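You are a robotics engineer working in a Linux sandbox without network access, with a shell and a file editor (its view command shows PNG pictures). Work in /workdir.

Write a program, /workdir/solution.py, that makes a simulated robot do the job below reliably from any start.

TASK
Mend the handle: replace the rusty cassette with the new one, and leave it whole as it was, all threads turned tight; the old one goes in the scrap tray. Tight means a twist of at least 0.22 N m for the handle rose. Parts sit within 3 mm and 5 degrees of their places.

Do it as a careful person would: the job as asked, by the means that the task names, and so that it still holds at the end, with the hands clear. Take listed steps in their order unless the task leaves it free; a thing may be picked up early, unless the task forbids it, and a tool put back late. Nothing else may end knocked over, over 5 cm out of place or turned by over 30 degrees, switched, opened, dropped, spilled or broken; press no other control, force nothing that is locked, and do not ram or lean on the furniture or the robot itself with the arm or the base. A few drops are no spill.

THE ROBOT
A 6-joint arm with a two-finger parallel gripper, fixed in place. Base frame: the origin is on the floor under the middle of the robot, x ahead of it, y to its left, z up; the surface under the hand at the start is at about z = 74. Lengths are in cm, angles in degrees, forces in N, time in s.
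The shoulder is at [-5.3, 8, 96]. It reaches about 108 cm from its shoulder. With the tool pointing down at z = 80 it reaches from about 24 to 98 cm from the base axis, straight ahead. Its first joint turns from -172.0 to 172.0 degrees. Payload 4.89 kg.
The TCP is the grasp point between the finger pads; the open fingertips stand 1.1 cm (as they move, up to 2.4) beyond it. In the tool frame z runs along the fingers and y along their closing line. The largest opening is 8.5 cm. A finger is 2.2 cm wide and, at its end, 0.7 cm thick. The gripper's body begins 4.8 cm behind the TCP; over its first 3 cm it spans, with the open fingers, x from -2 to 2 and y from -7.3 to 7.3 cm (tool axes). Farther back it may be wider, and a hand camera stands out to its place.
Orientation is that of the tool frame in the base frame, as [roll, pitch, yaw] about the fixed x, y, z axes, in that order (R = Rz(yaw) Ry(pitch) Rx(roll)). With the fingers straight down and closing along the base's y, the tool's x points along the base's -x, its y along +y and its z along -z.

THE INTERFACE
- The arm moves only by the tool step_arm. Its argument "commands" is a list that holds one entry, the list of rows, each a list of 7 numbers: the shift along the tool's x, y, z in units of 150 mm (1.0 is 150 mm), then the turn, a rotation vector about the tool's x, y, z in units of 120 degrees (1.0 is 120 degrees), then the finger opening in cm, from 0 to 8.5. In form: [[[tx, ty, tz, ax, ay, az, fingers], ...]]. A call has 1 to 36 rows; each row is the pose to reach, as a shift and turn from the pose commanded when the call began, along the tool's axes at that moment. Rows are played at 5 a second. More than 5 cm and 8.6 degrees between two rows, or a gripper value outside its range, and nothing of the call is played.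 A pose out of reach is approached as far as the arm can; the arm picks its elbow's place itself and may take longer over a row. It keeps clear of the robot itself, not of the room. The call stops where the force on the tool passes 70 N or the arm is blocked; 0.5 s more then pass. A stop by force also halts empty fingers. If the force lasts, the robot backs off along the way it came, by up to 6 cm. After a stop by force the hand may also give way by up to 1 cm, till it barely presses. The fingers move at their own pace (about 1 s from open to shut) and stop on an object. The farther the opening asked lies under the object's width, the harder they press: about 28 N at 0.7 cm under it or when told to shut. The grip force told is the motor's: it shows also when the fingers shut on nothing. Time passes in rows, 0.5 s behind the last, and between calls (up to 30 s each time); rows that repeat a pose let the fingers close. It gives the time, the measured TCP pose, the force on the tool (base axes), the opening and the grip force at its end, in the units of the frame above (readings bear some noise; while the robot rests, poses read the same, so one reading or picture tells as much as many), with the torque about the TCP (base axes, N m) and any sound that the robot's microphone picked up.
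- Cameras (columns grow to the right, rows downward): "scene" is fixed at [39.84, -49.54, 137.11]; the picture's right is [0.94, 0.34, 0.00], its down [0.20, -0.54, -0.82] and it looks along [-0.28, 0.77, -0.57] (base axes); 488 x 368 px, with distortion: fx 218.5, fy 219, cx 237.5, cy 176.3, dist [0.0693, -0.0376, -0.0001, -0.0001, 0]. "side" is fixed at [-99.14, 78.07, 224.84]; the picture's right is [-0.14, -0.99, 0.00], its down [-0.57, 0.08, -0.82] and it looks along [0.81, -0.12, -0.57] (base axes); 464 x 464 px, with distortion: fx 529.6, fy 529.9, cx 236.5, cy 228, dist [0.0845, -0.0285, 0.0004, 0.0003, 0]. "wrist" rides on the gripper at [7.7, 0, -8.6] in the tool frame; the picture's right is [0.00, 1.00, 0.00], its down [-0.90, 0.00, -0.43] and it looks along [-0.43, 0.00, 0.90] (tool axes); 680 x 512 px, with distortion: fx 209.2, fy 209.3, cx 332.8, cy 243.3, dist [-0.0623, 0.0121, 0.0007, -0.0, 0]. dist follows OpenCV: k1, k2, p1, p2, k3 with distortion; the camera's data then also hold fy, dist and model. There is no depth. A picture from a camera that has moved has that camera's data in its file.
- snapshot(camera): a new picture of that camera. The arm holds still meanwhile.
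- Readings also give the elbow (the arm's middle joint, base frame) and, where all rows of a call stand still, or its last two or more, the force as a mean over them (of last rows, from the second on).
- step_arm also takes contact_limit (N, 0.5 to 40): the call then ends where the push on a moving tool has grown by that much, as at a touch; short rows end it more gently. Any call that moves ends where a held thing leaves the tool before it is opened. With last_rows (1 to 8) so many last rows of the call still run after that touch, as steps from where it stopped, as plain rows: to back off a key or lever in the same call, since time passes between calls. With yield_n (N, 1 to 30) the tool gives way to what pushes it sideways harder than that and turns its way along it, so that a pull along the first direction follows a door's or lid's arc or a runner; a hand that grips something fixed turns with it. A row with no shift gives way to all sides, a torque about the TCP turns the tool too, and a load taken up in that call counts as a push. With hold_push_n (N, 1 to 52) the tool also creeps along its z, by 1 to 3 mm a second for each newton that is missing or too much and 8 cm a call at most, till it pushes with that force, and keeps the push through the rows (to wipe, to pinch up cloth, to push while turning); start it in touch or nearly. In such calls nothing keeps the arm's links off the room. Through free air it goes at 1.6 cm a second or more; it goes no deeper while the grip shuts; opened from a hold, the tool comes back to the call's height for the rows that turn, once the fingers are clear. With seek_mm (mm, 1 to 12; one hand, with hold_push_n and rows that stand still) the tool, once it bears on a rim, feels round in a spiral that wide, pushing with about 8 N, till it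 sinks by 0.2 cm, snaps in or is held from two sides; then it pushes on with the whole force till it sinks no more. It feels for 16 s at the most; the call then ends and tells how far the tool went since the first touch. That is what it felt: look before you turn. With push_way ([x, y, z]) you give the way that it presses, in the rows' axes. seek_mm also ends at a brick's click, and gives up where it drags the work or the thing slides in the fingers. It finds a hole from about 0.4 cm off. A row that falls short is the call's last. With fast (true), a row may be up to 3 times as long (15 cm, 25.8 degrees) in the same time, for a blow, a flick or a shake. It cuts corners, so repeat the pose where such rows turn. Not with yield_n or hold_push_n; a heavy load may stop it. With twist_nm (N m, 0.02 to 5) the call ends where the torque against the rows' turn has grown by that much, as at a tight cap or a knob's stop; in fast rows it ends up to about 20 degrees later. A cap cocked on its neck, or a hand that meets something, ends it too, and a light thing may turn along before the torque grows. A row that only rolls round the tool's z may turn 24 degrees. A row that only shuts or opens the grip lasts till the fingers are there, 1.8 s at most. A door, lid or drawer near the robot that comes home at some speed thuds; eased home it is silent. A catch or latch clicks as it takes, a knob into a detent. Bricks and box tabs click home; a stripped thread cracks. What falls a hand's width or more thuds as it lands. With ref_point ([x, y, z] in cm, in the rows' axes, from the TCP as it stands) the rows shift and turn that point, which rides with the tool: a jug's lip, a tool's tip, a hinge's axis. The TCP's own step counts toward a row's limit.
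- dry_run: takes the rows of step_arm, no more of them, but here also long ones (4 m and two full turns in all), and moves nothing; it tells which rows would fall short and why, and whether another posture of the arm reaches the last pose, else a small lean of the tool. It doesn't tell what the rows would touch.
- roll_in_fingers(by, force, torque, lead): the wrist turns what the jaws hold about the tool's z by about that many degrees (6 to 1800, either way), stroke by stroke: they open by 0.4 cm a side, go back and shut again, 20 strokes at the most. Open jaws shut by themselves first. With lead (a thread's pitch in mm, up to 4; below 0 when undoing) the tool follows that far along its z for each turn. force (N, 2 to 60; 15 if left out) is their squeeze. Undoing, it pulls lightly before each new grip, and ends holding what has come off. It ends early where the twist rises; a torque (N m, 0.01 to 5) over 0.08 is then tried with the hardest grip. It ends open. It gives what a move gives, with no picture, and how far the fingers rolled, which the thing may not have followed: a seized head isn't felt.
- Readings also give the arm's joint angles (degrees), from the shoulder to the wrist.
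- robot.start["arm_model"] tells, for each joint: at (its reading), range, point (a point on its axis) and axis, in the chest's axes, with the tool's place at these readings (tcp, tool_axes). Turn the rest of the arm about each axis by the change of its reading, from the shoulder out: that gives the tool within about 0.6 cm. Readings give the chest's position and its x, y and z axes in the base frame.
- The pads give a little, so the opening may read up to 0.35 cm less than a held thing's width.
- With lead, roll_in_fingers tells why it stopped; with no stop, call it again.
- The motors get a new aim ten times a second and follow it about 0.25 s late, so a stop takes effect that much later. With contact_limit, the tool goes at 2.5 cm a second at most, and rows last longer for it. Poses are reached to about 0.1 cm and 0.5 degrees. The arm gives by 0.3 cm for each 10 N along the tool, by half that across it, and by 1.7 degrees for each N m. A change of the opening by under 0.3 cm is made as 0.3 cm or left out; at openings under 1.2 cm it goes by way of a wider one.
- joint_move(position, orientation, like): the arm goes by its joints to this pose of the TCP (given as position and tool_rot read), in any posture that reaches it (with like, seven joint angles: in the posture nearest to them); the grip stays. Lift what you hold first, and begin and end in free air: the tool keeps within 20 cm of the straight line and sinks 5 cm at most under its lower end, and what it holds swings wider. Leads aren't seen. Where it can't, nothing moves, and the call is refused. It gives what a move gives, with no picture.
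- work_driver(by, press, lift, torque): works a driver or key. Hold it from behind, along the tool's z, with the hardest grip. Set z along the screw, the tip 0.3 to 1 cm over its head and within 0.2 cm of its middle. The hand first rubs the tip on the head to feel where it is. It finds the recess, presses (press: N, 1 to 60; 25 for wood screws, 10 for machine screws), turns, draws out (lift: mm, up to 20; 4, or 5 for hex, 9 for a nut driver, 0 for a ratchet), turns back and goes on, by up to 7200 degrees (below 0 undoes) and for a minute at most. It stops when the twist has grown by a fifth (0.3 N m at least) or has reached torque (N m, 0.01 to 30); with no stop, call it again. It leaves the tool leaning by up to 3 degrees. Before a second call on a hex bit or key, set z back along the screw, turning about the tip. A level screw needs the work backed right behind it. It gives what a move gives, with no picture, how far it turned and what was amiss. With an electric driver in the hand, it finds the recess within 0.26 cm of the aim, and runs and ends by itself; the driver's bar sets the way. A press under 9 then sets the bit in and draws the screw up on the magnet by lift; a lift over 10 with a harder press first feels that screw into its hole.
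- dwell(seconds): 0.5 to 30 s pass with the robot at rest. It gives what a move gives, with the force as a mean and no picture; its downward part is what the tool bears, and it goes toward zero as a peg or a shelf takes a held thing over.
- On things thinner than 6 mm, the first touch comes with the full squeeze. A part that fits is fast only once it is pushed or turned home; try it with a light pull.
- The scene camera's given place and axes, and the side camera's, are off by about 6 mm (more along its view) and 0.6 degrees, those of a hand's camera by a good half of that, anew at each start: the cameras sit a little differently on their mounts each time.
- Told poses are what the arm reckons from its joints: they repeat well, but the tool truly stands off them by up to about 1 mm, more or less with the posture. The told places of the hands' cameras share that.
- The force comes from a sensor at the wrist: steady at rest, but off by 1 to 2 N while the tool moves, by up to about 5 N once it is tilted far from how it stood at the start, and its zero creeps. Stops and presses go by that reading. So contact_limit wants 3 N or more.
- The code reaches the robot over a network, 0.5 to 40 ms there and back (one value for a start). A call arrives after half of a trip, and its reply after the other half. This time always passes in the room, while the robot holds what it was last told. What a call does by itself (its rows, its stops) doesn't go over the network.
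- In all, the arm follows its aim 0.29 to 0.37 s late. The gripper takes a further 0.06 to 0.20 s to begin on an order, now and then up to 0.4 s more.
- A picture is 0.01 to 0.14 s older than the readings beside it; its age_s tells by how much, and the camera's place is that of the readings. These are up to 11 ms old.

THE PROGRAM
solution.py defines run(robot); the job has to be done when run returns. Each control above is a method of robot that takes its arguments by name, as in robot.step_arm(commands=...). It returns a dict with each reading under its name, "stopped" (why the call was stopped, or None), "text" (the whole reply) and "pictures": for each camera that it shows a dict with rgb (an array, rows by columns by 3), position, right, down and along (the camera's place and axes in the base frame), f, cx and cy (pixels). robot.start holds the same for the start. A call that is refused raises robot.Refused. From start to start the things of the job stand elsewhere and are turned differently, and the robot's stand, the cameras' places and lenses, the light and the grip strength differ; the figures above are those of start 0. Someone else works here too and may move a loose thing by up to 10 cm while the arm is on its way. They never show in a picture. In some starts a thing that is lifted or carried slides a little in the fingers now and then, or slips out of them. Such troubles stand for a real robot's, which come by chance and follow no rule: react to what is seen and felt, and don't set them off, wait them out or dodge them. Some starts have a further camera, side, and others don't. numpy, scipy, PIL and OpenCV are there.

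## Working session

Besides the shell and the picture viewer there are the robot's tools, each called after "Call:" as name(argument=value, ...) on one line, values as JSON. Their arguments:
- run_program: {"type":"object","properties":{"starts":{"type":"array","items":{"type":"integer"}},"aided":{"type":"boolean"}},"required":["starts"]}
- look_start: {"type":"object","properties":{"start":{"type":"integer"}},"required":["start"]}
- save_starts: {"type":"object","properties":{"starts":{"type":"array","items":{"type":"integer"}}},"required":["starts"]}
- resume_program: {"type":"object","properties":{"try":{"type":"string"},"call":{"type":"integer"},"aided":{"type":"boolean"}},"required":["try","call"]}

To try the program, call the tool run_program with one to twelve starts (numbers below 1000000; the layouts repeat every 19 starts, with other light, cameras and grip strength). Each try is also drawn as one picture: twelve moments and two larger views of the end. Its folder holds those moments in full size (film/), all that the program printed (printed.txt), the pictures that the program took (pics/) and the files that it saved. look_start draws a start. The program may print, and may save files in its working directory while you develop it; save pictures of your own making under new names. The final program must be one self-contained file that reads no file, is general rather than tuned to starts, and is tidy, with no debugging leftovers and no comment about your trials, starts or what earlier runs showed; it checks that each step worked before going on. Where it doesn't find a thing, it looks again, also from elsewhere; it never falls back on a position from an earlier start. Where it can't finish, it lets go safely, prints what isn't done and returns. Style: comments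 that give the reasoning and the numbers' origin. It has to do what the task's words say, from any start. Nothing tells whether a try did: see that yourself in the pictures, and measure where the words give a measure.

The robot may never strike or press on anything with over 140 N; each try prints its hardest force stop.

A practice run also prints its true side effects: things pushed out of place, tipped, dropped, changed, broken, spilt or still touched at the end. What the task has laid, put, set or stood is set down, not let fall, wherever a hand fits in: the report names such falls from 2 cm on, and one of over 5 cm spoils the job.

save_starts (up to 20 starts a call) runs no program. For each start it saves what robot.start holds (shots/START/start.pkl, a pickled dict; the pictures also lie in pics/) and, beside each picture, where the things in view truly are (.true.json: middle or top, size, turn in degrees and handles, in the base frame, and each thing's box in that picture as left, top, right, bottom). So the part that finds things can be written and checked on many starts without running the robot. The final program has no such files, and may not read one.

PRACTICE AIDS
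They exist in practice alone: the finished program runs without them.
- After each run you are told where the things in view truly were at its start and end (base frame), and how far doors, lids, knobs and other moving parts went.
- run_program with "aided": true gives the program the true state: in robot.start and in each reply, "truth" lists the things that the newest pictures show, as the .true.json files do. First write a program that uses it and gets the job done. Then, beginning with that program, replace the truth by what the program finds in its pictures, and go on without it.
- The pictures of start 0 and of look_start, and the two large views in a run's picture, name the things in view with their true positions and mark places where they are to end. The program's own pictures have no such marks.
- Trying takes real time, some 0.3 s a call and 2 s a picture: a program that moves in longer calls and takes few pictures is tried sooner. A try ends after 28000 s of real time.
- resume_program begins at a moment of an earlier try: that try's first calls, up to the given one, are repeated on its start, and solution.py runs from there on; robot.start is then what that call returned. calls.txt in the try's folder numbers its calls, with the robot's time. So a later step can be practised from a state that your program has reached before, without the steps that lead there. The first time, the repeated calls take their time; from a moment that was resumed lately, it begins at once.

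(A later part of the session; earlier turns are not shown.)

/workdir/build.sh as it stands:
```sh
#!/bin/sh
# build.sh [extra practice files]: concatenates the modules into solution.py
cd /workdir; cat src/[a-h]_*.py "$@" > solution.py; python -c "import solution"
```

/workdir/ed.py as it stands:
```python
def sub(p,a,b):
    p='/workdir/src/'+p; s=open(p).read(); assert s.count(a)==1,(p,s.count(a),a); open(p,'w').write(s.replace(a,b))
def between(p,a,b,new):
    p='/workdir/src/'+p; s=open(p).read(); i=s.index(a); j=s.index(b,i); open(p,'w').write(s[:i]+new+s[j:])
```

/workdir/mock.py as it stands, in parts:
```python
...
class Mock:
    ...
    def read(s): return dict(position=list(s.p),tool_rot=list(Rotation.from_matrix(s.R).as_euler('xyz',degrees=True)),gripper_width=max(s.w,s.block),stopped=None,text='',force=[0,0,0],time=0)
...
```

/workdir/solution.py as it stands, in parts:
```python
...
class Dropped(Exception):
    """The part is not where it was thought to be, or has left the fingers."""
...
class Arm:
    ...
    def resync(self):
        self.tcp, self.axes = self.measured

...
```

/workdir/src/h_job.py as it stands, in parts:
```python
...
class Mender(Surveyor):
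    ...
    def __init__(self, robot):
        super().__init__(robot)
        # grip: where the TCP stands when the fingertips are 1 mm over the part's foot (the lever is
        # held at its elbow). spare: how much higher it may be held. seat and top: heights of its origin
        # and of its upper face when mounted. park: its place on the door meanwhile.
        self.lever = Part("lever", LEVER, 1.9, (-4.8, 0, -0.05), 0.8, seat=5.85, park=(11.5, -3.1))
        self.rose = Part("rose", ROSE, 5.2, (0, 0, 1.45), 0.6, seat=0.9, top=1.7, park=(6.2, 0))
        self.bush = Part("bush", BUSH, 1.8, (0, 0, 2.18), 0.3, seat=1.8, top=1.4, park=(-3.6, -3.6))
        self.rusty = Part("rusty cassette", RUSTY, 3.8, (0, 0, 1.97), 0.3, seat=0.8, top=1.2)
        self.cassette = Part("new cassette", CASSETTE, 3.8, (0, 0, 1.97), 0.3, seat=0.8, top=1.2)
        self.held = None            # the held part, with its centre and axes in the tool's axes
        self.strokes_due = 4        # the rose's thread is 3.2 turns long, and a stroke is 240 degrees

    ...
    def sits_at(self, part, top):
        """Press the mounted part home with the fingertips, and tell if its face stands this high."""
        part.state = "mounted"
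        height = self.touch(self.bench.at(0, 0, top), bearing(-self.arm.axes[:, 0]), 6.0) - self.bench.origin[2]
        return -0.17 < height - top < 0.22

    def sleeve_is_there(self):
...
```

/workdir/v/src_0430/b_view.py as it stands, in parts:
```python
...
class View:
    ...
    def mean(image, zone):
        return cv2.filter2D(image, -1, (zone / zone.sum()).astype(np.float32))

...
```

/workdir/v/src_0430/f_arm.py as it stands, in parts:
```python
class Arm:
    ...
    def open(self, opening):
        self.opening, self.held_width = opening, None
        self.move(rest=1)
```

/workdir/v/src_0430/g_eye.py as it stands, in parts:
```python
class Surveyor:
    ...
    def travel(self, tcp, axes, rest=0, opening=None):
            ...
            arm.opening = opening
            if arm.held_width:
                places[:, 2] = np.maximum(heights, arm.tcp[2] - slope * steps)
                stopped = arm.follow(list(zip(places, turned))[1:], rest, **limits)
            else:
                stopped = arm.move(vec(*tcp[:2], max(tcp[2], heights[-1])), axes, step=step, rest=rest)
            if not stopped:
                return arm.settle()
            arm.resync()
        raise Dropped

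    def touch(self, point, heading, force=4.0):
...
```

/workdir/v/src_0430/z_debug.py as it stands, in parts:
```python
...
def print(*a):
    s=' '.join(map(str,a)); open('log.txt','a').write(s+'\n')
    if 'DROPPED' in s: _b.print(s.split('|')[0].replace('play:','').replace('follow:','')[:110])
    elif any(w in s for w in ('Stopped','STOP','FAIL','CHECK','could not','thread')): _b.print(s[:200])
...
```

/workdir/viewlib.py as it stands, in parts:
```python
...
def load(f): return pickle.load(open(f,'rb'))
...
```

```bash
cd /workdir && for s in 58 61 64 65; do echo "== $s"; cat runs/040_start$s/log.txt | cut -c1-200; done; for s in 58 59 60 61 62 63 64 65; do grep -c "to_height<thread" runs/040_start$s/replies.txt; done | tr '\n' ' '
```

```text
== 58
  [32s #7] touch +0.22 [-0.6, -0.1, -0.4]
  [34s #7] door [12.71 79.3  78.37] 314.9 mount [ 0.14 -0.1  -0.29 -0.14 -0.02  0.23] [ 0.01  0.1  -0.03]
  [34s #7] find scrap tray r 38 [37.52  3.42 -4.4 ] tilt 0 score 0.78 err [-0.01 -0.13 -0.03] tilt 0/0 6s
  [34s #7] find new cassette r 38 [24.89 -0.41 -4.05] tilt 3 score 0.52 err [-0.06  0.03 -0.08] tilt 3/0 6s
Done: take off the lever
Done: unscrew the rose
Done: take off the bush
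Done: put the rusty cassette in the scrap tray
   yaw err -0.7
  [290s #17] touch -0.03 [-0.2, 0.7, -0.3]
Done: fit the new cassette
  [325s #18] touch +0.06 [0.1, 0.7, 0.1]
Done: put back the bush
  [368s #19] touch -0.03 [0.4, 0.4, 0.0]
  [475s #19] touch -0.04 [0.2, 0.6, -0.3]
Done: screw the rose tight
Done: push the lever home
CHECK ok
== 61
  [31s #7] touch +0.17 [0.2, 0.4, -0.4]
  [32s #7] door [16.27 75.63 78.4 ] 314.7 mount [-0.02 -0.   -0.84 -0.04 -0.04  0.15] [-0.03 -0.07 -0.  ]
  [32s #7] find scrap tray r 38 [29.24 -9.31 -4.4 ] tilt 0 score 0.75 err [-0.13 -0.27 -0.  ] tilt 0/0 6s
  [32s #7] find new cassette r 38 [15.91  8.95 -4.07] tilt 3 score 0.44 err [ 0.08 -0.04 -0.07] tilt 3/0 6s
Done: take off the lever
Done: unscrew the rose
Done: take off the bush
   [208s] DROPPED play:645 follow:662 travel:736 look_from:710 confirm:980 locate:989 scrap:1356 | stopped in row 22: the held thing left the tool; the commanded pose is now the measured one [0.0, 0.0
The rusty cassette is not in the hand; looking for it.
  [220s #15] find rusty cassette r 18 [ 8.77 -2.95  1.21] tilt 145 score 0.58 err [ 0.08 -0.02 -0.09] tilt 145/31 3s
  [249s #20] find scrap tray r 18 [29.42 -8.87 -4.4 ] tilt 0 score 0.80 err [ 0.05  0.17 -0.  ] tilt 0/0 3s
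  [261s #23] find rusty cassette r 18 [ 8.29 -3.95  0.26] tilt 180 score 0.68 err [ 0.02 -0.03 -0.14] tilt 180/0 3s
  [286s #26] find scrap tray r 18 [29.38 -8.88 -4.4 ] tilt 0 score 0.79 err [ 0.01  0.16 -0.  ] tilt 0/0 3s
  [297s #29] find rusty cassette r 18 [ 5.36 -4.41  0.39] tilt 176 score 0.66 err [ 0.06 -0.19 -0.02] tilt 176/0 3s
Done: put the rusty cassette in the scrap tray
   yaw err -2.0
  [377s #34] touch +0.00 [-0.7, -0.7, 0.1]
Done: fit the new cassette
  [410s #35] touch +0.05 [0.1, -0.7, 0.2]
Done: put back the bush
  [449s #36] touch -0.02 [-0.8, -0.2, -0.6]
  [556s #36] touch +0.00 [-0.3, -0.9, 0.0]
Done: screw the rose tight
Done: push the lever home
CHECK ok
== 64
  [32s #7] touch +0.14 [-0.2, -0.2, 0.2]
  [34s #7] door [19.86 72.12 78.37] 314.5 mount [ 0.17  0.09  0.5  -0.1   0.21  0.13] [ 0.06  0.02 -0.03]
  [34s #7] find scrap tray r 38 [25.42 -6.72 -4.4 ] tilt 0 score 0.73 err [-0.14 -0.31 -0.03] tilt 0/0 6s
  [34s #7] find new cassette r 38 [16.57 10.67 -4.07] tilt 2 score 0.52 err [ 0.22 -0.09 -0.1 ] tilt 2/0 6s
Done: take off the lever
Done: unscrew the rose
Done: take off the bush
Done: put the rusty cassette in the scrap tray
  [234s #16] confirm new cassette False [17.57 11.4  -4.  ] -0.26 err [-0.63  8.33 -0.03] tilt 0/0
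  [243s #19] find new cassette r 18 [18.15  3.06 -3.77] tilt 8 score 0.63 err [-0.04 -0.    0.2 ] tilt 8/0 3s
  [256s #23] find new cassette r 4 [18.25  3.07 -4.01] tilt 1 score 0.48 err [ 0.06  0.   -0.04] tilt 1/0 4s
   yaw err -0.1
  [304s #24] touch -0.01 [0.0, 0.2, 0.2]
Done: fit the new cassette
  [339s #25] touch +0.06 [-0.3, -0.1, 0.2]
Done: put back the bush
  [379s #26] touch -0.01 [-0.1, 0.2, -0.3]
  [488s #26] touch -0.01 [-0.4, 0.0, 0.0]
Done: screw the rose tight
Done: push the lever home
CHECK ok
== 65
  [32s #7] touch +0.23 [-0.2, -0.2, -0.2]
  [33s #7] door [26.95 79.2  78.37] 315.1 mount [-0.    0.09 -0.97 -0.06  0.22 -0.23] [ 0.05  0.   -0.03]
  [33s #7] find scrap tray r 38 [21.28  9.13 -4.4 ] tilt 0 score 0.66 err [-0.05  0.15 -0.03] tilt 0/0 6s
  [33s #7] find new cassette r 38 [25.82 -8.07 -4.08] tilt 2 score 0.53 err [ 0.06  0.15 -0.11] tilt 2/0 6s
Done: take off the lever
Done: unscrew the rose
Done: take off the bush
Done: put the rusty cassette in the scrap tray
  [240s #16] confirm new cassette False [25.8  -5.03 -4.  ] -0.23 err [ 0.81 -3.54 -0.03] tilt 0/0
  [250s #19] find new cassette r 18 [24.99 -1.38 -3.86] tilt 9 score 0.68 err [0.   0.11 0.11] tilt 9/0 3s
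  [263s #23] find new cassette r 4 [25.04 -1.39 -4.05] tilt 2 score 0.57 err [ 0.04  0.11 -0.08] tilt 2/0 4s
   yaw err 0.2
  [311s #24] touch -0.04 [-0.2, -0.3, 0.0]
Done: fit the new cassette
  [346s #25] touch +0.00 [0.1, -0.2, 0.1]
Done: put back the bush
  [388s #26] touch -0.06 [0.1, -1.0, -0.6]
  [498s #26] touch -0.08 [-0.1, -0.5, -0.2]
Done: screw the rose tight
Done: push the lever home
CHECK ok
8 5 4 4 5 4 5 4 
```

View /workdir/runs/040_start61/film.png

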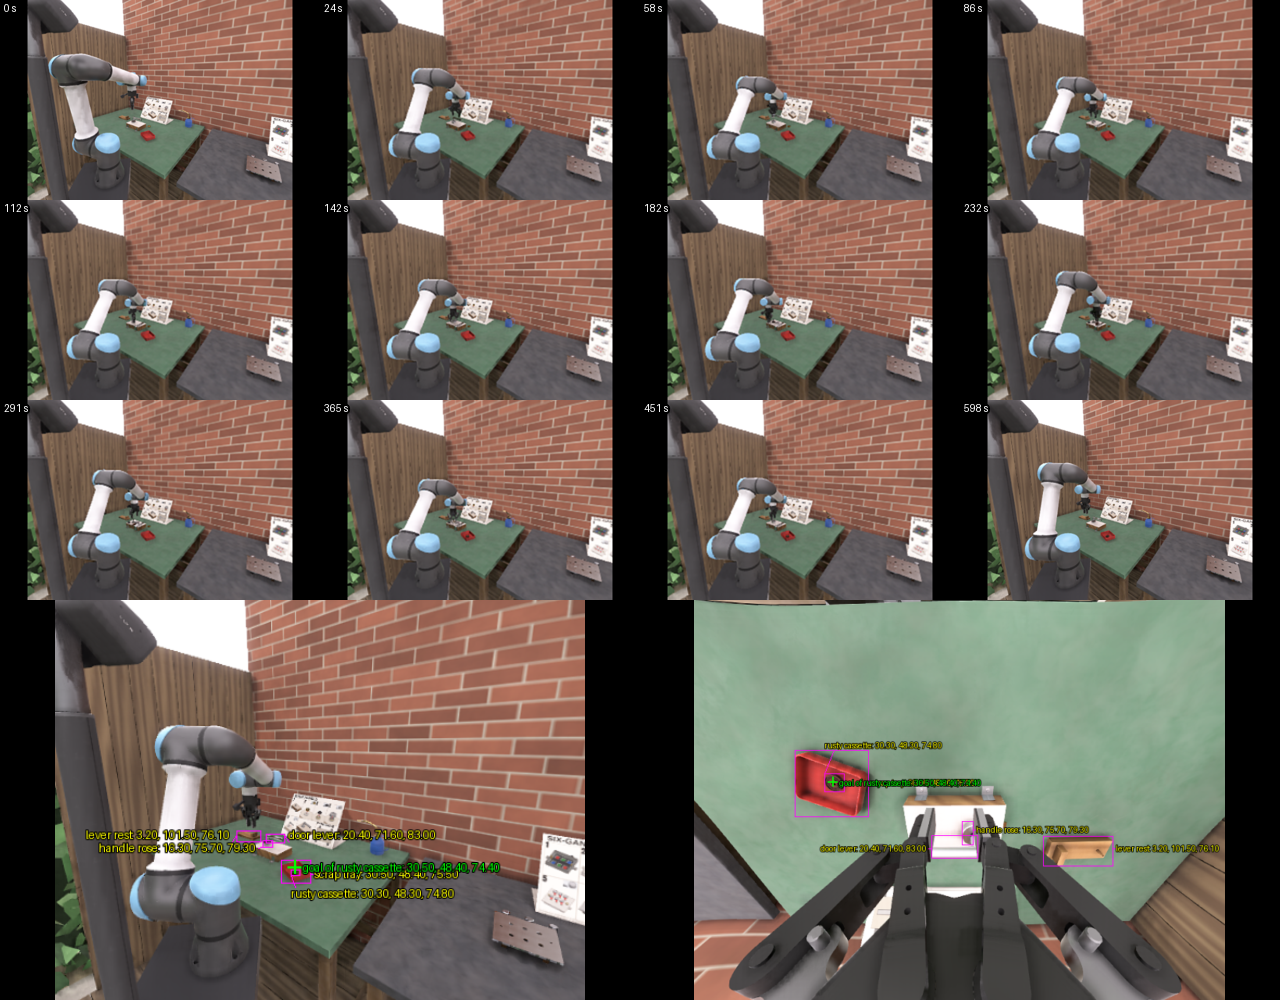

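Call:
run_program(starts=[66,67,68,69,70,71,72,73], aided=true)

```text
start 66: the program ran to its end; ended at 492 s after 224 calls; force stops 0; side effects: none; picture: runs/041_start66/film.png
truly, at the start (base frame, cm): cassette middle [25.1, 76.7, 74.4], turned -10.0 degrees; handle rose middle [12.7, 72.1, 79.3], turned -45.0 degrees; door lever middle [16.8, 68.0, 83.0], turned -45.0 degrees; lev scrap top [41.7, 48.1, 74.4], turned -45.0 degrees
truly, at the end (base frame, cm): cassette middle [12.8, 72.1, 79.2], turned 44.0 degrees; handle rose middle [12.7, 72.1, 79.3], turned 4.0 degrees; door lever middle [16.9, 68.1, 83.0], turned -44.0 degrees; rusty cassette middle [41.6, 47.8, 74.8], turned 20.0 degrees; lev scrap top [41.7, 48.1, 74.4], turned -45.0 degrees; scrap tray middle [41.7, 48.1, 75.5], turned -45.0 degrees; lever rest middle [-0.4, 97.9, 76.1], turned -45.0 degrees
CHECK ok

start 67: the program ran to its end; ended at 527 s after 231 calls; force stops 0; side effects: none; picture: runs/041_start67/film.png
truly, at the start (base frame, cm): cassette middle [53.4, 63.6, 74.4], turned 33.0 degrees; nylon bush middle [33.9, 79.2, 80.2], turned -45.0 degrees; handle rose middle [33.9, 79.2, 79.3], turned -45.0 degrees; door lever middle [38.0, 75.1, 83.0], turned -45.0 degrees; lev scrap top [62.9, 55.2, 74.4], turned -45.0 degrees
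truly, at the end (base frame, cm): cassette middle [33.9, 79.2, 79.2], turned -46.0 degrees; handle rose middle [33.9, 79.2, 79.3], turned -64.0 degrees; door lever middle [38.1, 75.2, 83.0], turned -44.0 degrees; rusty cassette middle [62.6, 55.1, 74.8], turned 16.0 degrees; lev scrap top [62.9, 55.2, 74.4], turned -45.0 degrees; leaflet middle [58.1, 87.8, 87.3], turned -45.0 degrees; scrap tray middle [62.9, 55.2, 75.5], turned -45.0 degrees; lever rest middle [20.9, 105.0, 76.1], turned -45.0 degrees
CHECK ok

start 68: the program ran to its end; ended at 515 s after 231 calls; force stops 0; side effects: none; picture: runs/041_start68/film.png
truly, at the start (base frame, cm): cassette middle [26.1, 67.6, 74.4], turned -33.0 degrees; nylon bush middle [19.8, 86.3, 80.2], turned -45.0 degrees; handle rose middle [19.8, 86.3, 79.3], turned -45.0 degrees; door lever middle [23.9, 82.2, 83.0], turned -45.0 degrees; lev scrap top [48.8, 62.2, 74.4], turned -45.0 degrees
truly, at the end (base frame, cm): nylon bush middle [19.8, 86.2, 80.2], turned -45.0 degrees; handle rose middle [19.8, 86.3, 79.3], turned -112.0 degrees; door lever middle [23.9, 82.2, 83.0], turned -45.0 degrees; rusty cassette middle [48.6, 62.0, 74.8], turned 20.0 degrees; lev scrap top [48.8, 62.2, 74.4], turned -45.0 degrees; scrap tray middle [48.8, 62.2, 75.5], turned -45.0 degrees; leaflet middle [40.6, 105.6, 87.3], turned -45.0 degrees; lever rest middle [6.7, 112.1, 76.1], turned -45.0 degrees
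CHECK ok

start 69: the program ran to its end; ended at 492 s after 224 calls; force stops 0; side effects: none; picture: runs/041_start69/film.png
truly, at the start (base frame, cm): cassette middle [12.4, 69.2, 74.4], turned 120.0 degrees; nylon bush middle [16.3, 82.7, 80.2], turned -45.0 degrees; handle rose middle [16.3, 82.7, 79.3], turned -45.0 degrees; door lever middle [20.3, 78.6, 83.0], turned -45.0 degrees; lev scrap top [40.5, 60.9, 74.4], turned -99.0 degrees; scrap tray middle [40.5, 60.9, 75.5], turned -99.0 degrees
truly, at the end (base frame, cm): cassette middle [16.2, 82.8, 79.2], turned 45.0 degrees; handle rose middle [16.3, 82.7, 79.3], turned -93.0 degrees; door lever middle [20.4, 78.8, 83.0], turned -44.0 degrees; rusty cassette middle [40.7, 60.9, 74.8], turned -100.0 degrees; lev scrap top [40.5, 60.9, 74.4], turned -99.0 degrees; scrap tray middle [40.5, 60.9, 75.5], turned -99.0 degrees; leaflet middle [40.1, 96.1, 87.3], turned -39.0 degrees; lever rest middle [3.2, 108.5, 76.1], turned -45.0 degrees
CHECK ok

start 70: the program ran to its end; ended at 488 s after 226 calls; force stops 0; side effects: none; picture: runs/041_start70/film.png
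truly, at the start (base frame, cm): cassette middle [32.2, 61.3, 74.4], turned -87.0 degrees; nylon bush middle [19.8, 86.3, 80.2], turned -45.0 degrees; handle rose middle [19.8, 86.3, 79.3], turned -45.0 degrees; door lever middle [23.9, 82.2, 83.0], turned -45.0 degrees; lev scrap top [42.8, 68.4, 74.4], turned 0.0 degrees
truly, at the end (base frame, cm): cassette middle [19.8, 86.3, 79.2], turned -134.0 degrees; nylon bush middle [19.8, 86.3, 80.2], turned -56.0 degrees; handle rose middle [19.8, 86.3, 79.3], turned -92.0 degrees; door lever middle [24.0, 82.3, 83.0], turned -44.0 degrees; rusty cassette middle [42.6, 68.6, 74.8], turned 19.0 degrees; lev scrap top [42.8, 68.4, 74.4], turned 1.0 degrees; scrap tray middle [42.8, 68.4, 75.5], turned 1.0 degrees; leaflet middle [44.5, 101.8, 87.3], turned -53.0 degrees; lever rest middle [6.7, 112.1, 76.1], turned -45.0 degrees
CHECK ok

start 71: the program ran to its end; ended at 490 s after 225 calls; force stops 0; side effects: none; picture: runs/041_start71/film.png
truly, at the start (base frame, cm): cassette middle [28.1, 58.3, 74.4], turned 74.0 degrees; handle rose middle [19.8, 79.2, 79.3], turned -45.0 degrees; door lever middle [23.9, 75.1, 83.0], turned -45.0 degrees; lev scrap top [39.3, 54.4, 74.4], turned -119.0 degrees
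truly, at the end (base frame, cm): nylon bush middle [19.8, 79.2, 80.2], turned -64.0 degrees; handle rose middle [19.8, 79.2, 79.3], turned -94.0 degrees; door lever middle [23.9, 75.1, 83.0], turned -45.0 degrees; rusty cassette middle [39.6, 54.5, 74.8], turned -119.0 degrees; lev scrap top [39.3, 54.4, 74.4], turned -119.0 degrees; scrap tray middle [39.3, 54.4, 75.5], turned -119.0 degrees; lever rest middle [6.7, 105.0, 76.1], turned -45.0 degrees
CHECK ok

start 72: the program ran to its end; ended at 510 s after 224 calls; force stops 0; side effects: none; picture: runs/041_start72/film.png
truly, at the start (base frame, cm): cassette middle [49.3, 62.1, 74.4], turned 126.0 degrees; nylon bush middle [30.4, 75.7, 80.2], turned -45.0 degrees; handle rose middle [30.4, 75.7, 79.3], turned -45.0 degrees; door lever middle [34.5, 71.6, 83.0], turned -45.0 degrees; lev scrap top [59.4, 51.6, 74.4], turned -45.0 degrees; scrap tray middle [59.4, 51.6, 75.5], turned -45.0 degrees
truly, at the end (base frame, cm): cassette middle [30.4, 75.7, 79.2], turned 44.0 degrees; handle rose middle [30.4, 75.7, 79.3], turned -61.0 degrees; door lever middle [34.5, 71.6, 83.0], turned -45.0 degrees; rusty cassette middle [59.3, 51.5, 74.8], turned 20.0 degrees; lev scrap top [59.4, 51.6, 74.4], turned -45.0 degrees; leaflet middle [46.0, 97.4, 87.3], turned -44.0 degrees; scrap tray middle [59.4, 51.6, 75.5], turned -45.0 degrees; lever rest middle [17.3, 101.5, 76.1], turned -45.0 degrees
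CHECK ok

start 73: the program ran to its end; ended at 516 s after 225 calls; force stops 0; side effects: none; picture: runs/041_start73/film.png
truly, at the start (base frame, cm): cassette middle [27.8, 57.5, 74.4], turned 118.0 degrees; nylon bush middle [12.7, 79.2, 80.2], turned -45.0 degrees; handle rose middle [12.7, 79.2, 79.3], turned -45.0 degrees; door lever middle [16.8, 75.1, 83.0], turned -45.0 degrees; lev scrap top [41.7, 55.2, 74.4], turned -45.0 degrees
truly, at the end (base frame, cm): cassette middle [12.7, 79.2, 79.2], turned 44.0 degrees; nylon bush middle [12.7, 79.2, 80.2], turned -64.0 degrees; handle rose middle [12.7, 79.2, 79.3], turned -81.0 degrees; door lever middle [16.8, 75.1, 83.0], turned -45.0 degrees; rusty cassette middle [41.7, 55.4, 74.8], turned 20.0 degrees; lev scrap top [41.7, 55.2, 74.4], turned -45.0 degrees; scrap tray middle [41.7, 55.2, 75.5], turned -45.0 degrees; lever rest middle [-0.4, 105.0, 76.1], turned -45.0 degrees
CHECK ok
```

```bash
cd /workdir && python - <<'EOF'
import glob,re,numpy as np
R={}
for f in sorted(glob.glob('runs/029*/log.txt')+glob.glob('runs/03[2467]*/log.txt')+glob.glob('runs/04*/log.txt')):
    L=open(f).read().splitlines()
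    for i,l in enumerate(L):
        if l.startswith('Done:') and 'touch' in L[i-1]:
            R.setdefault(l,[]).append(float(L[i-1].split('touch')[1].split()[0]))
            if 'rose tight' in l and 'touch' in L[i-2]: R.setdefault('loose',[]).append(float(L[i-2].split('touch')[1].split()[0]))
for k,v in R.items(): v=np.array(v); print(k,len(v),v.mean().round(3),v.std().round(3),v.min(),v.max())
EOF
grep -rh "torque asked" runs/0*/printed.txt | head -2 | cut -c1-500; grep -c DROPPED runs/029*/log.txt runs/03[2467]*/log.txt runs/04*/log.txt | grep -v ":0" | tr '\n' ' '
```

```text
Done: fit the new cassette 40 -0.017 0.014 -0.04 0.02
Done: put back the bush 40 0.041 0.016 0.0 0.07
Done: screw the rose tight 40 -0.031 0.018 -0.08 0.0
loose 40 -0.028 0.017 -0.07 0.0
roll t 721.5 p [9.16, 75.67, 80.55] r [-179.7, 0.3, 170.9] F [0.2, -0.1, -0.2] T [-0.01, 0.01, 0.0] w 6.48 0.0 stop the twist at the wrist rose to the torque asked for j [77.5, 47.0, 0.0, 74.0, 120.8, 90.3, 86.7]
      ['mean force: [0.01, -0.23, -0.19]', 'fingers rolled: 333.0', 'strokes: 4', 'stopped: the twist at the wrist rose to the torque asked for']
runs/032_start27/log.txt:2 runs/032_start30/log.txt:1 runs/032_start34/log.txt:2 runs/034_start39/log.txt:1 runs/040_start61/log.txt:1 grep: runs/029*/log.txt: No such file or directory
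```

```bash
cd /workdir && python - <<'EOF'
from ed import *
sub('h_job.py','seat=1.8, top=1.4,','seat=1.8, top=1.45,')
sub('h_job.py','''        return -0.17 < height - top < 0.22
''','''        return abs(height - top) < 0.14     # a touch repeats to 0.2 mm; the thinnest part adds 2 mm
''')
EOF
cat src/y_drops.py; ./build.sh src/z_debug.py src/y_drops.py
```

```text
# ---------------- practice only: lets parts go on purpose while they are carried
class Drops:
    p=0.5; most=2; count={}; rng=np.random.default_rng()
_travel=Surveyor.travel
def _drop_travel(self,tcp,axes,**k):
    arm=self.arm
    if self.held and arm.held_width and Drops.rng.random()<Drops.p and Drops.count.get(self.held[0].name,0)<Drops.most:
        name=self.held[0].name; Drops.count[name]=Drops.count.get(name,0)+1
        poses=arm.path(tcp,axes,.3,2.)
        share=max(Drops.rng.uniform(-.3,1),0); p,A=poses[int(share*(len(poses)-1))]
        lean=Drops.rng.normal(size=2)*(14,4)
        _travel(self,vec(*p[:2],min(arm.tcp[2],tcp[2])),A@rot('yx',lean))
        print(f"  [{arm.reading['time']:.0f}s] TEST DROP",name,self.bench.axes.T@(arm.tcp-self.bench.origin),lean)
        arm.opening=arm.held_width+.6; arm.held_width=None
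        arm.move(arm.tcp+unit((tcp-arm.tcp)*(1,1,0))*1.5,step=.5)
        raise Dropped
    return _travel(self,tcp,axes,**k)
Surveyor.travel=_drop_travel
```

Call:
run_program(starts=[74,75,76,77,78,79], aided=true)

```text
start 74: the program ran to its end; ended at 771 s after 372 calls; force stops 0; side effects: none; picture: runs/042_start74/film.png
truly, at the start (base frame, cm): cassette middle [3.0, 55.6, 74.4], turned 33.0 degrees; nylon bush middle [9.2, 75.7, 80.2], turned -45.0 degrees; handle rose middle [9.2, 75.7, 79.3], turned -45.0 degrees; door lever middle [13.3, 71.6, 83.0], turned -45.0 degrees; lev scrap top [38.2, 51.6, 74.4], turned -45.0 degrees; scrap tray middle [38.2, 51.6, 75.5], turned -45.0 degrees
truly, at the end (base frame, cm): cassette middle [9.2, 75.7, 79.2], turned -45.0 degrees; handle rose middle [9.2, 75.7, 79.3], turned 159.0 degrees; door lever middle [13.3, 71.6, 83.0], turned -45.0 degrees; rusty cassette middle [37.9, 51.6, 74.8], turned -115.0 degrees; lev scrap top [38.2, 51.6, 74.4], turned -45.0 degrees; scrap tray middle [38.2, 51.6, 75.5], turned -45.0 degrees; lever rest middle [-3.9, 101.5, 76.1], turned -45.0 degrees; leaflet middle [39.0, 85.5, 87.3], turned -57.0 degrees
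   [205s] DROPPED _drop_travel:1548 look_from:710 confirm:980 locate:989 scrap:1356 
   [237s] DROPPED _drop_travel:1548 look_from:710 confirm:980 locate:989 scrap:1356 
   [396s] DROPPED _drop_travel:1548 thread:1284 put_on:1363 
   [427s] DROPPED _drop_travel:1548 thread:1284 put_on:1363 
   [676s] DROPPED _drop_travel:1548 thread:1284 put_on:1363 
   [717s] DROPPED _drop_travel:1548 thread:1284 put_on:1363 
CHECK ok

start 75: the program ran to its end; ended at 757 s after 377 calls; force stops 0; side effects: none; picture: runs/042_start75/film.png
truly, at the start (base frame, cm): cassette middle [73.3, 39.5, 74.4], turned -78.0 degrees; handle rose middle [65.0, 47.0, 79.3], turned -90.0 degrees; door lever middle [65.0, 41.2, 83.0], turned -90.0 degrees; lev scrap top [65.3, 24.0, 74.4], turned -23.0 degrees
truly, at the end (base frame, cm): handle rose middle [65.0, 47.0, 79.3], turned -35.0 degrees; door lever middle [64.9, 41.2, 83.0], turned -90.0 degrees; rusty cassette middle [65.4, 24.0, 74.8], turned -72.0 degrees; lev scrap top [65.3, 24.0, 74.4], turned -23.0 degrees; scrap tray middle [65.3, 24.0, 75.5], turned -23.0 degrees; leaflet middle [88.9, 43.9, 87.3], turned -92.0 degrees; lever rest middle [74.0, 74.5, 76.1], turned -90.0 degrees
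   [67s] DROPPED _drop_travel:1548 lay:1152 park_lever:1177 take_off:1340 
   [101s] DROPPED _drop_travel:1548 lay:1152 park_lever:1177 set_right:1224 fetch:1242 take_off:1338 
   [251s] DROPPED _drop_travel:1548 lay:1152 lay_level:1166 take_off:1342 
   [282s] DROPPED _drop_travel:1548 lay:1152 lay_level:1166 take_off:1342 
   [336s] DROPPED _drop_travel:1548 lay:1152 lay_level:1166 take_off:1342 
   [380s] DROPPED _drop_travel:1548 lay:1152 lay_level:1166 take_off:1342 
   [440s] DROPPED _drop_travel:1548 look_from:710 confirm:980 locate:989 scrap:1356 
CHECK ok

start 76: the program ran to its end; ended at 849 s after 399 calls; force stops 0; side effects: none; picture: runs/042_start76/film.png
truly, at the start (base frame, cm): cassette middle [13.9, 72.6, 74.4], turned -123.0 degrees; nylon bush middle [19.8, 86.3, 80.2], turned -45.0 degrees; handle rose middle [19.8, 86.3, 79.3], turned -45.0 degrees; door lever middle [23.9, 82.2, 83.0], turned -45.0 degrees; lev scrap top [25.7, 64.6, 74.4], turned -136.0 degrees; scrap tray middle [25.7, 64.6, 75.5], turned -136.0 degrees
truly, at the end (base frame, cm): cassette middle [19.8, 86.3, 79.2], turned -134.0 degrees; handle rose middle [19.8, 86.3, 79.3], turned 91.0 degrees; door lever middle [24.0, 82.3, 83.0], turned -44.0 degrees; rusty cassette middle [25.9, 64.7, 74.8], turned 143.0 degrees; lev scrap top [25.7, 64.7, 74.4], turned -135.0 degrees; scrap tray middle [25.7, 64.7, 75.5], turned -135.0 degrees; lever rest middle [6.7, 112.1, 76.1], turned -45.0 degrees
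   [162s] DROPPED _drop_travel:1548 lay:1152 lay_level:1166 take_off:1342 
   [247s] DROPPED _drop_travel:1548 look_from:710 confirm:980 locate:989 scrap:1356 
   [281s] DROPPED _drop_travel:1548 look_from:710 confirm:980 locate:989 scrap:1356 
   [385s] DROPPED _drop_travel:1548 thread:1284 put_on:1363 
   [419s] DROPPED _drop_travel:1548 thread:1284 put_on:1363 
   [692s] DROPPED _drop_travel:1548 thread:1284 put_on:1363 
   [735s] DROPPED _drop_travel:1548 thread:1284 put_on:1363 
CHECK ok

start 77: the program ran to its end; ended at 993 s after 482 calls; force stops 0; side effects: none; picture: runs/042_start77/film.png
truly, at the start (base frame, cm): cassette middle [30.0, 61.3, 74.4], turned 157.0 degrees; nylon bush middle [12.7, 79.2, 80.2], turned -45.0 degrees; handle rose middle [12.7, 79.2, 79.3], turned -45.0 degrees; door lever middle [16.8, 75.1, 83.0], turned -45.0 degrees; lev scrap top [41.7, 55.2, 74.4], turned -45.0 degrees; scrap tray middle [41.7, 55.2, 75.5], turned -45.0 degrees
truly, at the end (base frame, cm): cassette middle [12.7, 79.2, 79.2], turned -45.0 degrees; handle rose middle [12.7, 79.2, 79.3], turned 12.0 degrees; door lever middle [16.8, 75.1, 83.0], turned -45.0 degrees; rusty cassette middle [41.5, 55.1, 74.8], turned -169.0 degrees; lev scrap top [41.7, 55.2, 74.4], turned -45.0 degrees; leaflet middle [31.8, 97.8, 87.3], turned -46.0 degrees; scrap tray middle [41.7, 55.2, 75.5], turned -45.0 degrees; lever rest middle [-0.4, 105.0, 76.1], turned -45.0 degrees
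   [66s] DROPPED _drop_travel:1548 lay:1152 park_lever:1177 take_off:1340 
   [107s] DROPPED _drop_travel:1548 lay:1152 park_lever:1177 take_off:1340 
   [288s] DROPPED _drop_travel:1548 lay:1152 lay_level:1166 take_off:1342 
   [324s] DROPPED _drop_travel:1548 lay:1152 set_right:1232 fetch:1242 take_off:1338 
   [408s] DROPPED _drop_travel:1548 look_from:710 confirm:980 locate:989 scrap:1356 
   [489s] DROPPED 645 662 travel:736 _drop_travel:1544 look_from:710 confirm:980 locate:989 
   [559s] DROPPED _drop_travel:1548 thread:1284 put_on:1363 
   [593s] DROPPED _drop_travel:1548 thread:1284 put_on:1363 
   [686s] DROPPED 645 662 travel:736 _drop_travel:1549 thread:1284 put_on:1363 
   [715s] DROPPED 645 662 travel:736 _drop_travel:1549 thread:1284 put_on:1363 
CHECK ok

start 78: the program ran to its end; ended at 686 s after 333 calls; force stops 0; side effects: none; picture: runs/042_start78/film.png
truly, at the start (base frame, cm): cassette middle [21.3, 69.3, 74.4], turned 82.0 degrees; nylon bush middle [16.3, 89.8, 80.2], turned -45.0 degrees; handle rose middle [16.3, 89.8, 79.3], turned -45.0 degrees; door lever middle [20.3, 85.7, 83.0], turned -45.0 degrees; lev scrap top [45.3, 65.8, 74.4], turned -45.0 degrees
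truly, at the end (base frame, cm): cassette middle [16.2, 89.8, 79.2], turned 135.0 degrees; handle rose middle [16.3, 89.8, 79.3], turned -96.0 degrees; door lever middle [20.4, 85.8, 83.0], turned -45.0 degrees; rusty cassette middle [45.0, 65.6, 74.8], turned -161.0 degrees; lev scrap top [45.3, 65.8, 74.4], turned -45.0 degrees; scrap tray middle [45.3, 65.8, 75.5], turned -45.0 degrees; lever rest middle [3.2, 115.6, 76.1], turned -45.0 degrees
   [67s] DROPPED _drop_travel:1548 lay:1152 park_lever:1177 take_off:1340 
   [132s] DROPPED _drop_travel:1548 lay:1152 park_lever:1177 take_off:1340 
   [280s] DROPPED _drop_travel:1548 lay:1152 lay_level:1166 take_off:1342 
   [313s] DROPPED _drop_travel:1548 lay:1152 lay_level:1166 take_off:1342 
   [362s] DROPPED _drop_travel:1548 look_from:710 confirm:980 locate:989 scrap:1356 
CHECK ok

start 79: the program ran to its end; ended at 720 s after 337 calls; force stops 0; side effects: none; picture: runs/042_start79/film.png
truly, at the start (base frame, cm): cassette middle [6.9, 70.3, 74.4], turned -158.0 degrees; nylon bush middle [16.3, 75.7, 80.2], turned -45.0 degrees; handle rose middle [16.3, 75.7, 79.3], turned -45.0 degrees; door lever middle [20.3, 71.6, 83.0], turned -45.0 degrees; lev scrap top [45.3, 51.6, 74.4], turned -45.0 degrees; scrap tray middle [45.3, 51.6, 75.5], turned -45.0 degrees
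truly, at the end (base frame, cm): cassette middle [16.3, 75.7, 79.2], turned 135.0 degrees; handle rose middle [16.3, 75.7, 79.3], turned -31.0 degrees; door lever middle [20.4, 71.6, 83.0], turned -44.0 degrees; rusty cassette middle [45.1, 51.3, 74.8], turned 24.0 degrees; lev scrap top [45.3, 51.6, 74.4], turned -45.0 degrees; scrap tray middle [45.3, 51.6, 75.5], turned -45.0 degrees; lever rest middle [3.2, 101.5, 76.1], turned -45.0 degrees
   [158s] DROPPED _drop_travel:1548 lay:1152 lay_level:1166 take_off:1342 
   [192s] DROPPED _drop_travel:1548 lay:1152 lay_level:1166 take_off:1342 
   [331s] DROPPED _drop_travel:1548 look_from:710 confirm:980 locate:989 scrap:1356 
   [402s] DROPPED _drop_travel:1548 lay:1152 lay_level:1166 scrap:1357 
CHECK ok
```

```bash
cd /workdir && python - <<'EOF'
from ed import *
sub('g_eye.py','''            arm.resync()
        raise Dropped
''','''            arm.resync()
        raise Dropped("the hand's way is blocked")
''')
EOF
./build.sh && cp -r src v/src_final1
wc -l solution.py; awk 'length>120{print FILENAME": "FNR": "length}' solution.py; (python -m pyflakes solution.py || true) 2>&1 | head; grep -nE "open\(|pickle|truth|import |print\(|start ?[0-9]|trial|earlier|debug|TODO" solution.py
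python - <<'EOF'
import ast,re,collections
src=open('/workdir/solution.py').read(); t=ast.parse(src)
names=[n.name for n in ast.walk(t) if isinstance(n,(ast.FunctionDef,ast.ClassDef))]+[x.id for n in t.body if isinstance(n,ast.Assign) for tt in n.targets for x in ast.walk(tt) if isinstance(x,ast.Name)]
print([n for n in names if len(re.findall(r'\b'+n+r'\b',src))<2])
attrs=collections.Counter(n.attr for n in ast.walk(t) if isinstance(n,ast.Attribute) and isinstance(n.ctx,ast.Load))
print({n.attr for n in ast.walk(t) if isinstance(n,ast.Attribute) and isinstance(n.ctx,ast.Store) and not attrs[n.attr]})
EOF
grep -n "#" solution.py | sed 's/.*# //' | head -90
```

```text
1443 solution.py
python3.13: No module named pyflakes
16:from contextlib import suppress
18:import cv2
19:import numpy as np
20:from scipy.optimize import least_squares
21:from scipy.spatial.transform import Rotation
685:    def open(self, opening):
749:        arm.open(2.6)
1109:        arm.open(width + part.play)
1129:        arm.open(min(max(width, arm.opening) + 1.3, 8.5))
1204:        arm.open(1.3)
1263:            arm.open(6.3)
1321:        arm.open(6.3)
1388:                print(f"The {part.name} is not in the hand; looking for it.")
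1437:            print("Done:", steps.pop(0)[0])
1439:        print(f"Stopped: {trouble}. Not done:", "; ".join(step[0] for step in steps))
1443:        print("The hand could not be drawn clear.")
['run']
set()
the tool's axes with the fingers down, at heading 0
the height is only a first guess; the door's top is felt
agreement with the pictures: clutter gives up to 0.3, a part 0.4 to 0.9
The lens polynomial folds back far outside the picture, so the angle is capped.
remap takes under 32768 a side
A view counts by how sharply it shows the spot.
The lever hides some of the border, whichever way it points.
The last unknown is how many pixels the bright top bleeds outward.
The weakest colour falls alike toward the brown sides and toward the green table.
Sizes in cm, measured in rectified hand-camera pictures and by gripping. A round part's origin
is its middle; the lever's lies in the bar, 5 cm from the neck; the tray's is under its middle.
the elbow's brink mirrors the table, so its outline shows this far in
its walls flare
Logarithms let dark edges count. Shadows are soft, so what survives a blur is taken off.
in the part's axes
Seen edge-on, a disc would match any straight line, so such a view counts for little.
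a face that does not look up mirrors the table's green
The added counts keep a pose that is hardly in sight from scoring.
The camera and its collar, as felt by leaning the hand onto the table.
grip: the TCP in the part's axes
how much wider than the part the fingers come down
or "mounted" (known to sit on the spindle), "loose", "held"
tool axes of the grasps that have failed since the last good one
the heading with the camera on the robot's side
What covers the table over a width of 9 cm, and is neither door nor red tray, is no part either.
Their height is unknown; the tallest is the leaflet, which leans back and stands 27 cm.
the brackets
After a touch the command stays on the line that was being followed.
what is out of reach is drawn in toward the robot
a row's limit is 5 cm
A rotation vector must stay under half a turn within one call.
hull of the held part, in the tool's axes
Empty fingers are spread, so as to hide less.
where something is met, try again higher
---- the door
over the leaflet, which stands 27 cm tall
nothing convincing: look all round from here
The spindle stands 4 cm off the middle, and the lever points to the far end.
Pictures tell height poorly, so it is felt; that also settles the camera's place along its view.
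---- the parts
on its side, hanging by its neck, or propped up anyhow
on either face, on its rim, or propped up anyhow
or caught on the spindle
One pose for each place and lean, lest the best guess crowd out the rest.
scrap has no wrong side
The hole's walls mirror the ground, so its edges differ in contrast, which skews that match.
The colour step is therefore centred at points along each side, each counting alike.
the cost of a grasp from which a part cannot be turned upright
grip: where the TCP stands when the fingertips are 1 mm over the part's foot (the lever is
held at its elbow). spare: how much higher it may be held. seat and top: heights of its origin
and of its upper face when mounted. park: its place on the door meanwhile.
the held part, with its centre and axes in the tool's axes
the rose's thread is 3.2 turns long, and a stroke is 240 degrees
---- choosing poses
a grasp within 25 degrees of one that failed
the pads themselves bring a hanging neck plumb
anywhere on the bar
The pads close on a point just under the rim's upper edge, `depth` from their end and `aside`
from their middle. The bush offers its sleeve or its flange, whichever is up.
The pitch at which the hand would hold the part upright, and how far that is beyond its range.
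the pads' corners must stay off the bush's flange
---- taking and laying
the pads have centred it
It may have slid down in the fingers or drooped, so the last stretch is felt.
it may have been dragged along
A fingertip may reach the table first; the part then has the last millimetres to fall.
Slowly at first: the lever's catch lets go at about 10 N.
---- the spindle
If it stops on the tip, it has slid or turned in the fingers: try to either side.
The arm takes 7 N to give way by 1 mm, so a part may bind on the chamfer; a second
push then goes on from where the chamfer has led the hand.
a touch repeats to 0.2 mm; the thinnest part adds 2 mm
a call ends after a minute, tight or not
---- the steps; each tells whether it worked
it has slipped into a corner of the tray, out of the fingers' reach
lay it down, to take it afresh
its catch takes at 22 to 29 N
loose, it rests on the thread's start, 3 mm high
```

Call:
run_program(starts=[100,101,102,103,104,105,106])

```text
start 100: the program ran to its end; ended at 506 s after 224 calls; force stops 0; side effects: none; picture: runs/043_start100/film.png
truly, at the start (base frame, cm): cassette middle [26.0, 80.2, 74.4], turned 30.0 degrees; nylon bush middle [12.7, 79.2, 80.2], turned -45.0 degrees; handle rose middle [12.7, 79.2, 79.3], turned -45.0 degrees; door lever middle [16.8, 75.1, 83.0], turned -45.0 degrees; lev scrap top [41.7, 55.2, 74.4], turned -45.0 degrees; scrap tray middle [41.7, 55.2, 75.5], turned -45.0 degrees
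truly, at the end (base frame, cm): handle rose middle [12.7, 79.2, 79.3], turned 6.0 degrees; door lever middle [16.9, 75.2, 83.0], turned -44.0 degrees; rusty cassette middle [41.5, 54.9, 74.8], turned 20.0 degrees; lev scrap top [41.7, 55.2, 74.4], turned -45.0 degrees; scrap tray middle [41.7, 55.2, 75.5], turned -45.0 degrees; lever rest middle [-0.4, 105.0, 76.1], turned -45.0 degrees; leaflet middle [31.4, 101.4, 87.3], turned -56.0 degrees
Done: take off the lever
Done: unscrew the rose
Done: take off the bush
Done: put the rusty cassette in the scrap tray
Done: fit the new cassette
Done: put back the bush
Done: screw the rose tight
Done: push the lever home

start 101: the program ran to its end; ended at 520 s after 226 calls; force stops 0; side effects: none; picture: runs/043_start101/film.png
truly, at the start (base frame, cm): cassette middle [33.7, 71.2, 74.4], turned -99.0 degrees; nylon bush middle [16.3, 89.8, 80.2], turned -45.0 degrees; handle rose middle [16.3, 89.8, 79.3], turned -45.0 degrees; door lever middle [20.3, 85.7, 83.0], turned -45.0 degrees; lev scrap top [45.3, 65.8, 74.4], turned -45.0 degrees
truly, at the end (base frame, cm): cassette middle [16.3, 89.8, 79.2], turned -45.0 degrees; nylon bush middle [16.3, 89.9, 80.2], turned -57.0 degrees; handle rose middle [16.3, 89.8, 79.3], turned -97.0 degrees; door lever middle [20.4, 85.7, 83.0], turned -45.0 degrees; rusty cassette middle [45.1, 65.7, 74.8], turned 20.0 degrees; lev scrap top [45.3, 65.8, 74.4], turned -45.0 degrees; scrap tray middle [45.3, 65.8, 75.5], turned -45.0 degrees; lever rest middle [3.2, 115.6, 76.1], turned -45.0 degrees; leaflet middle [28.2, 115.4, 87.3], turned -51.0 degrees
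Done: take off the lever
Done: unscrew the rose
Done: take off the bush
Done: put the rusty cassette in the scrap tray
Done: fit the new cassette
Done: put back the bush
Done: screw the rose tight
Done: push the lever home

start 102: the program ran to its end; ended at 509 s after 223 calls; force stops 0; side effects: none; picture: runs/043_start102/film.png
truly, at the start (base frame, cm): cassette middle [39.0, 68.0, 74.4], turned 34.0 degrees; handle rose middle [19.8, 72.1, 79.3], turned -45.0 degrees; door lever middle [23.9, 68.0, 83.0], turned -45.0 degrees; lev scrap top [33.2, 49.4, 74.4], turned -115.0 degrees
truly, at the end (base frame, cm): handle rose middle [19.8, 72.1, 79.3], turned 16.0 degrees; door lever middle [23.8, 67.9, 83.0], turned -46.0 degrees; rusty cassette middle [33.0, 49.6, 74.8], turned -19.0 degrees; lev scrap top [33.2, 49.4, 74.4], turned -115.0 degrees; scrap tray middle [33.2, 49.4, 75.5], turned -115.0 degrees; lever rest middle [6.7, 97.9, 76.1], turned -45.0 degrees
Done: take off the lever
Done: unscrew the rose
Done: take off the bush
Done: put the rusty cassette in the scrap tray
Done: fit the new cassette
Done: put back the bush
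Done: screw the rose tight
Done: push the lever home

start 103: the program ran to its end; ended at 503 s after 223 calls; force stops 0; side effects: none; picture: runs/043_start103/film.png
truly, at the start (base frame, cm): cassette middle [39.4, 55.2, 74.4], turned -124.0 degrees; handle rose middle [26.9, 79.2, 79.3], turned -45.0 degrees; door lever middle [31.0, 75.1, 83.0], turned -45.0 degrees; lev scrap top [48.4, 70.5, 74.4], turned 59.0 degrees
truly, at the end (base frame, cm): cassette middle [26.9, 79.2, 79.2], turned -44.0 degrees; handle rose middle [26.9, 79.2, 79.3], turned 35.0 degrees; door lever middle [31.0, 75.2, 83.0], turned -44.0 degrees; rusty cassette middle [48.6, 70.6, 74.8], turned -22.0 degrees; lev scrap top [48.4, 70.5, 74.4], turned 59.0 degrees; scrap tray middle [48.4, 70.5, 75.5], turned 59.0 degrees; lever rest middle [13.8, 105.0, 76.1], turned -45.0 degrees
Done: take off the lever
Done: unscrew the rose
Done: take off the bush
Done: put the rusty cassette in the scrap tray
Done: fit the new cassette
Done: put back the bush
Done: screw the rose tight
Done: push the lever home

start 104: the program ran to its end; ended at 494 s after 225 calls; force stops 0; side effects: none; picture: runs/043_start104/film.png
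truly, at the start (base frame, cm): cassette middle [25.1, 76.7, 74.4], turned -10.0 degrees; nylon bush middle [12.7, 72.1, 80.2], turned -45.0 degrees; handle rose middle [12.7, 72.1, 79.3], turned -45.0 degrees; door lever middle [16.8, 68.0, 83.0], turned -45.0 degrees; lev scrap top [41.7, 48.1, 74.4], turned -45.0 degrees; scrap tray middle [41.7, 48.1, 75.5], turned -45.0 degrees
truly, at the end (base frame, cm): cassette middle [12.8, 72.1, 79.2], turned 45.0 degrees; nylon bush middle [12.8, 72.1, 80.2], turned -46.0 degrees; handle rose middle [12.7, 72.1, 79.3], turned 33.0 degrees; door lever middle [16.8, 68.0, 83.0], turned -45.0 degrees; rusty cassette middle [41.9, 48.2, 74.8], turned 20.0 degrees; lev scrap top [41.7, 48.1, 74.4], turned -45.0 degrees; scrap tray middle [41.7, 48.1, 75.5], turned -45.0 degrees; lever rest middle [-0.4, 97.9, 76.1], turned -45.0 degrees
Done: take off the lever
Done: unscrew the rose
Done: take off the bush
Done: put the rusty cassette in the scrap tray
Done: fit the new cassette
Done: put back the bush
Done: screw the rose tight
Done: push the lever home

start 105: the program ran to its end; ended at 530 s after 224 calls; force stops 0; side effects: none; picture: runs/043_start105/film.png
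truly, at the start (base frame, cm): cassette middle [53.4, 63.6, 74.4], turned 33.0 degrees; nylon bush middle [33.9, 79.2, 80.2], turned -45.0 degrees; handle rose middle [33.9, 79.2, 79.3], turned -45.0 degrees; door lever middle [38.0, 75.1, 83.0], turned -45.0 degrees; lev scrap top [62.9, 55.2, 74.4], turned -45.0 degrees
truly, at the end (base frame, cm): cassette middle [34.0, 79.2, 79.2], turned -46.0 degrees; handle rose middle [33.9, 79.2, 79.3], turned -74.0 degrees; door lever middle [38.0, 75.1, 83.0], turned -45.0 degrees; rusty cassette middle [62.7, 54.8, 74.8], turned 20.0 degrees; lev scrap top [62.9, 55.2, 74.4], turned -45.0 degrees; leaflet middle [58.1, 87.8, 87.3], turned -45.0 degrees; scrap tray middle [62.9, 55.2, 75.5], turned -45.0 degrees; lever rest middle [20.9, 105.0, 76.1], turned -45.0 degrees
Done: take off the lever
Done: unscrew the rose
Done: take off the bush
Done: put the rusty cassette in the scrap tray
Done: fit the new cassette
Done: put back the bush
Done: screw the rose tight
Done: push the lever home

start 106: the program ran to its end; ended at 14 s after 11 calls; force stops 0; side effects: none; picture: runs/043_start106/film.png
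truly, at the start (base frame, cm): cassette middle [26.1, 67.6, 74.4], turned -33.0 degrees; handle rose middle [19.8, 86.3, 79.3], turned -45.0 degrees; door lever middle [23.9, 82.2, 83.0], turned -45.0 degrees; lev scrap top [48.8, 62.2, 74.4], turned -45.0 degrees
truly, at the end (base frame, cm): handle rose middle [19.8, 86.3, 79.3], turned -45.0 degrees; door lever middle [23.9, 82.2, 83.0], turned -45.0 degrees; lev scrap top [48.8, 62.2, 74.4], turned -45.0 degrees
Stopped: row 1 steps farther than a row can; nothing moved. Not done: take off the lever; unscrew the rose; take off the bush; put the rusty cassette in the scrap tray; fit the new cassette; put back the bush; screw the rose tight; push the lever home
```

```bash
cd /workdir && cat runs/043_start106/calls.txt; ls runs/043_start106/pics; for f in runs/043_start106/pics/*wrist.json; do python -c "
import json,sys; d=json.load(open('$f')); print('$f'[-16:],{k:d[k] for k in d if k in ('position','along','right')})"; done
```

```text
1 0.9 s step_arm
2 2.8 s step_arm
3 2.9 s snapshot
4 5.8 s step_arm
5 5.8 s snapshot
6 8.5 s step_arm
7 8.6 s snapshot
8 11.5 s step_arm
9 11.5 s snapshot
10 13.5 s step_arm
000_scene.json
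000_scene.png
000_side.json
000_side.png
000_wrist.json
000_wrist.png
003_wrist.json
003_wrist.png
006_wrist.json
006_wrist.png
008_wrist.json
008_wrist.png
011_wrist.json
011_wrist.png
s/000_wrist.json {'position': [-32.47, 49.51, 114.23], 'right': [-0.0002, 1.0, 0.003], 'along': [0.4313, 0.0029, -0.9023]}
s/003_wrist.json {'position': [-35.76, 49.79, 109.23], 'right': [0.0221, 0.9998, 0.0018], 'along': [0.8253, -0.0172, -0.5645]}
s/006_wrist.json {'position': [-27.88, 39.08, 109.28], 'right': [-0.9593, 0.2824, -0.0039], 'along': [0.2348, 0.7897, -0.5669]}
s/008_wrist.json {'position': [-15.9, 42.97, 109.19], 'right': [-0.5935, -0.8049, -0.0021], 'along': [-0.6651, 0.4918, -0.5618]}
s/011_wrist.json {'position': [-16.26, 56.4, 109.19], 'right': [0.6252, -0.7805, 0.001], 'along': [-0.6438, -0.5164, -0.5646]}
```

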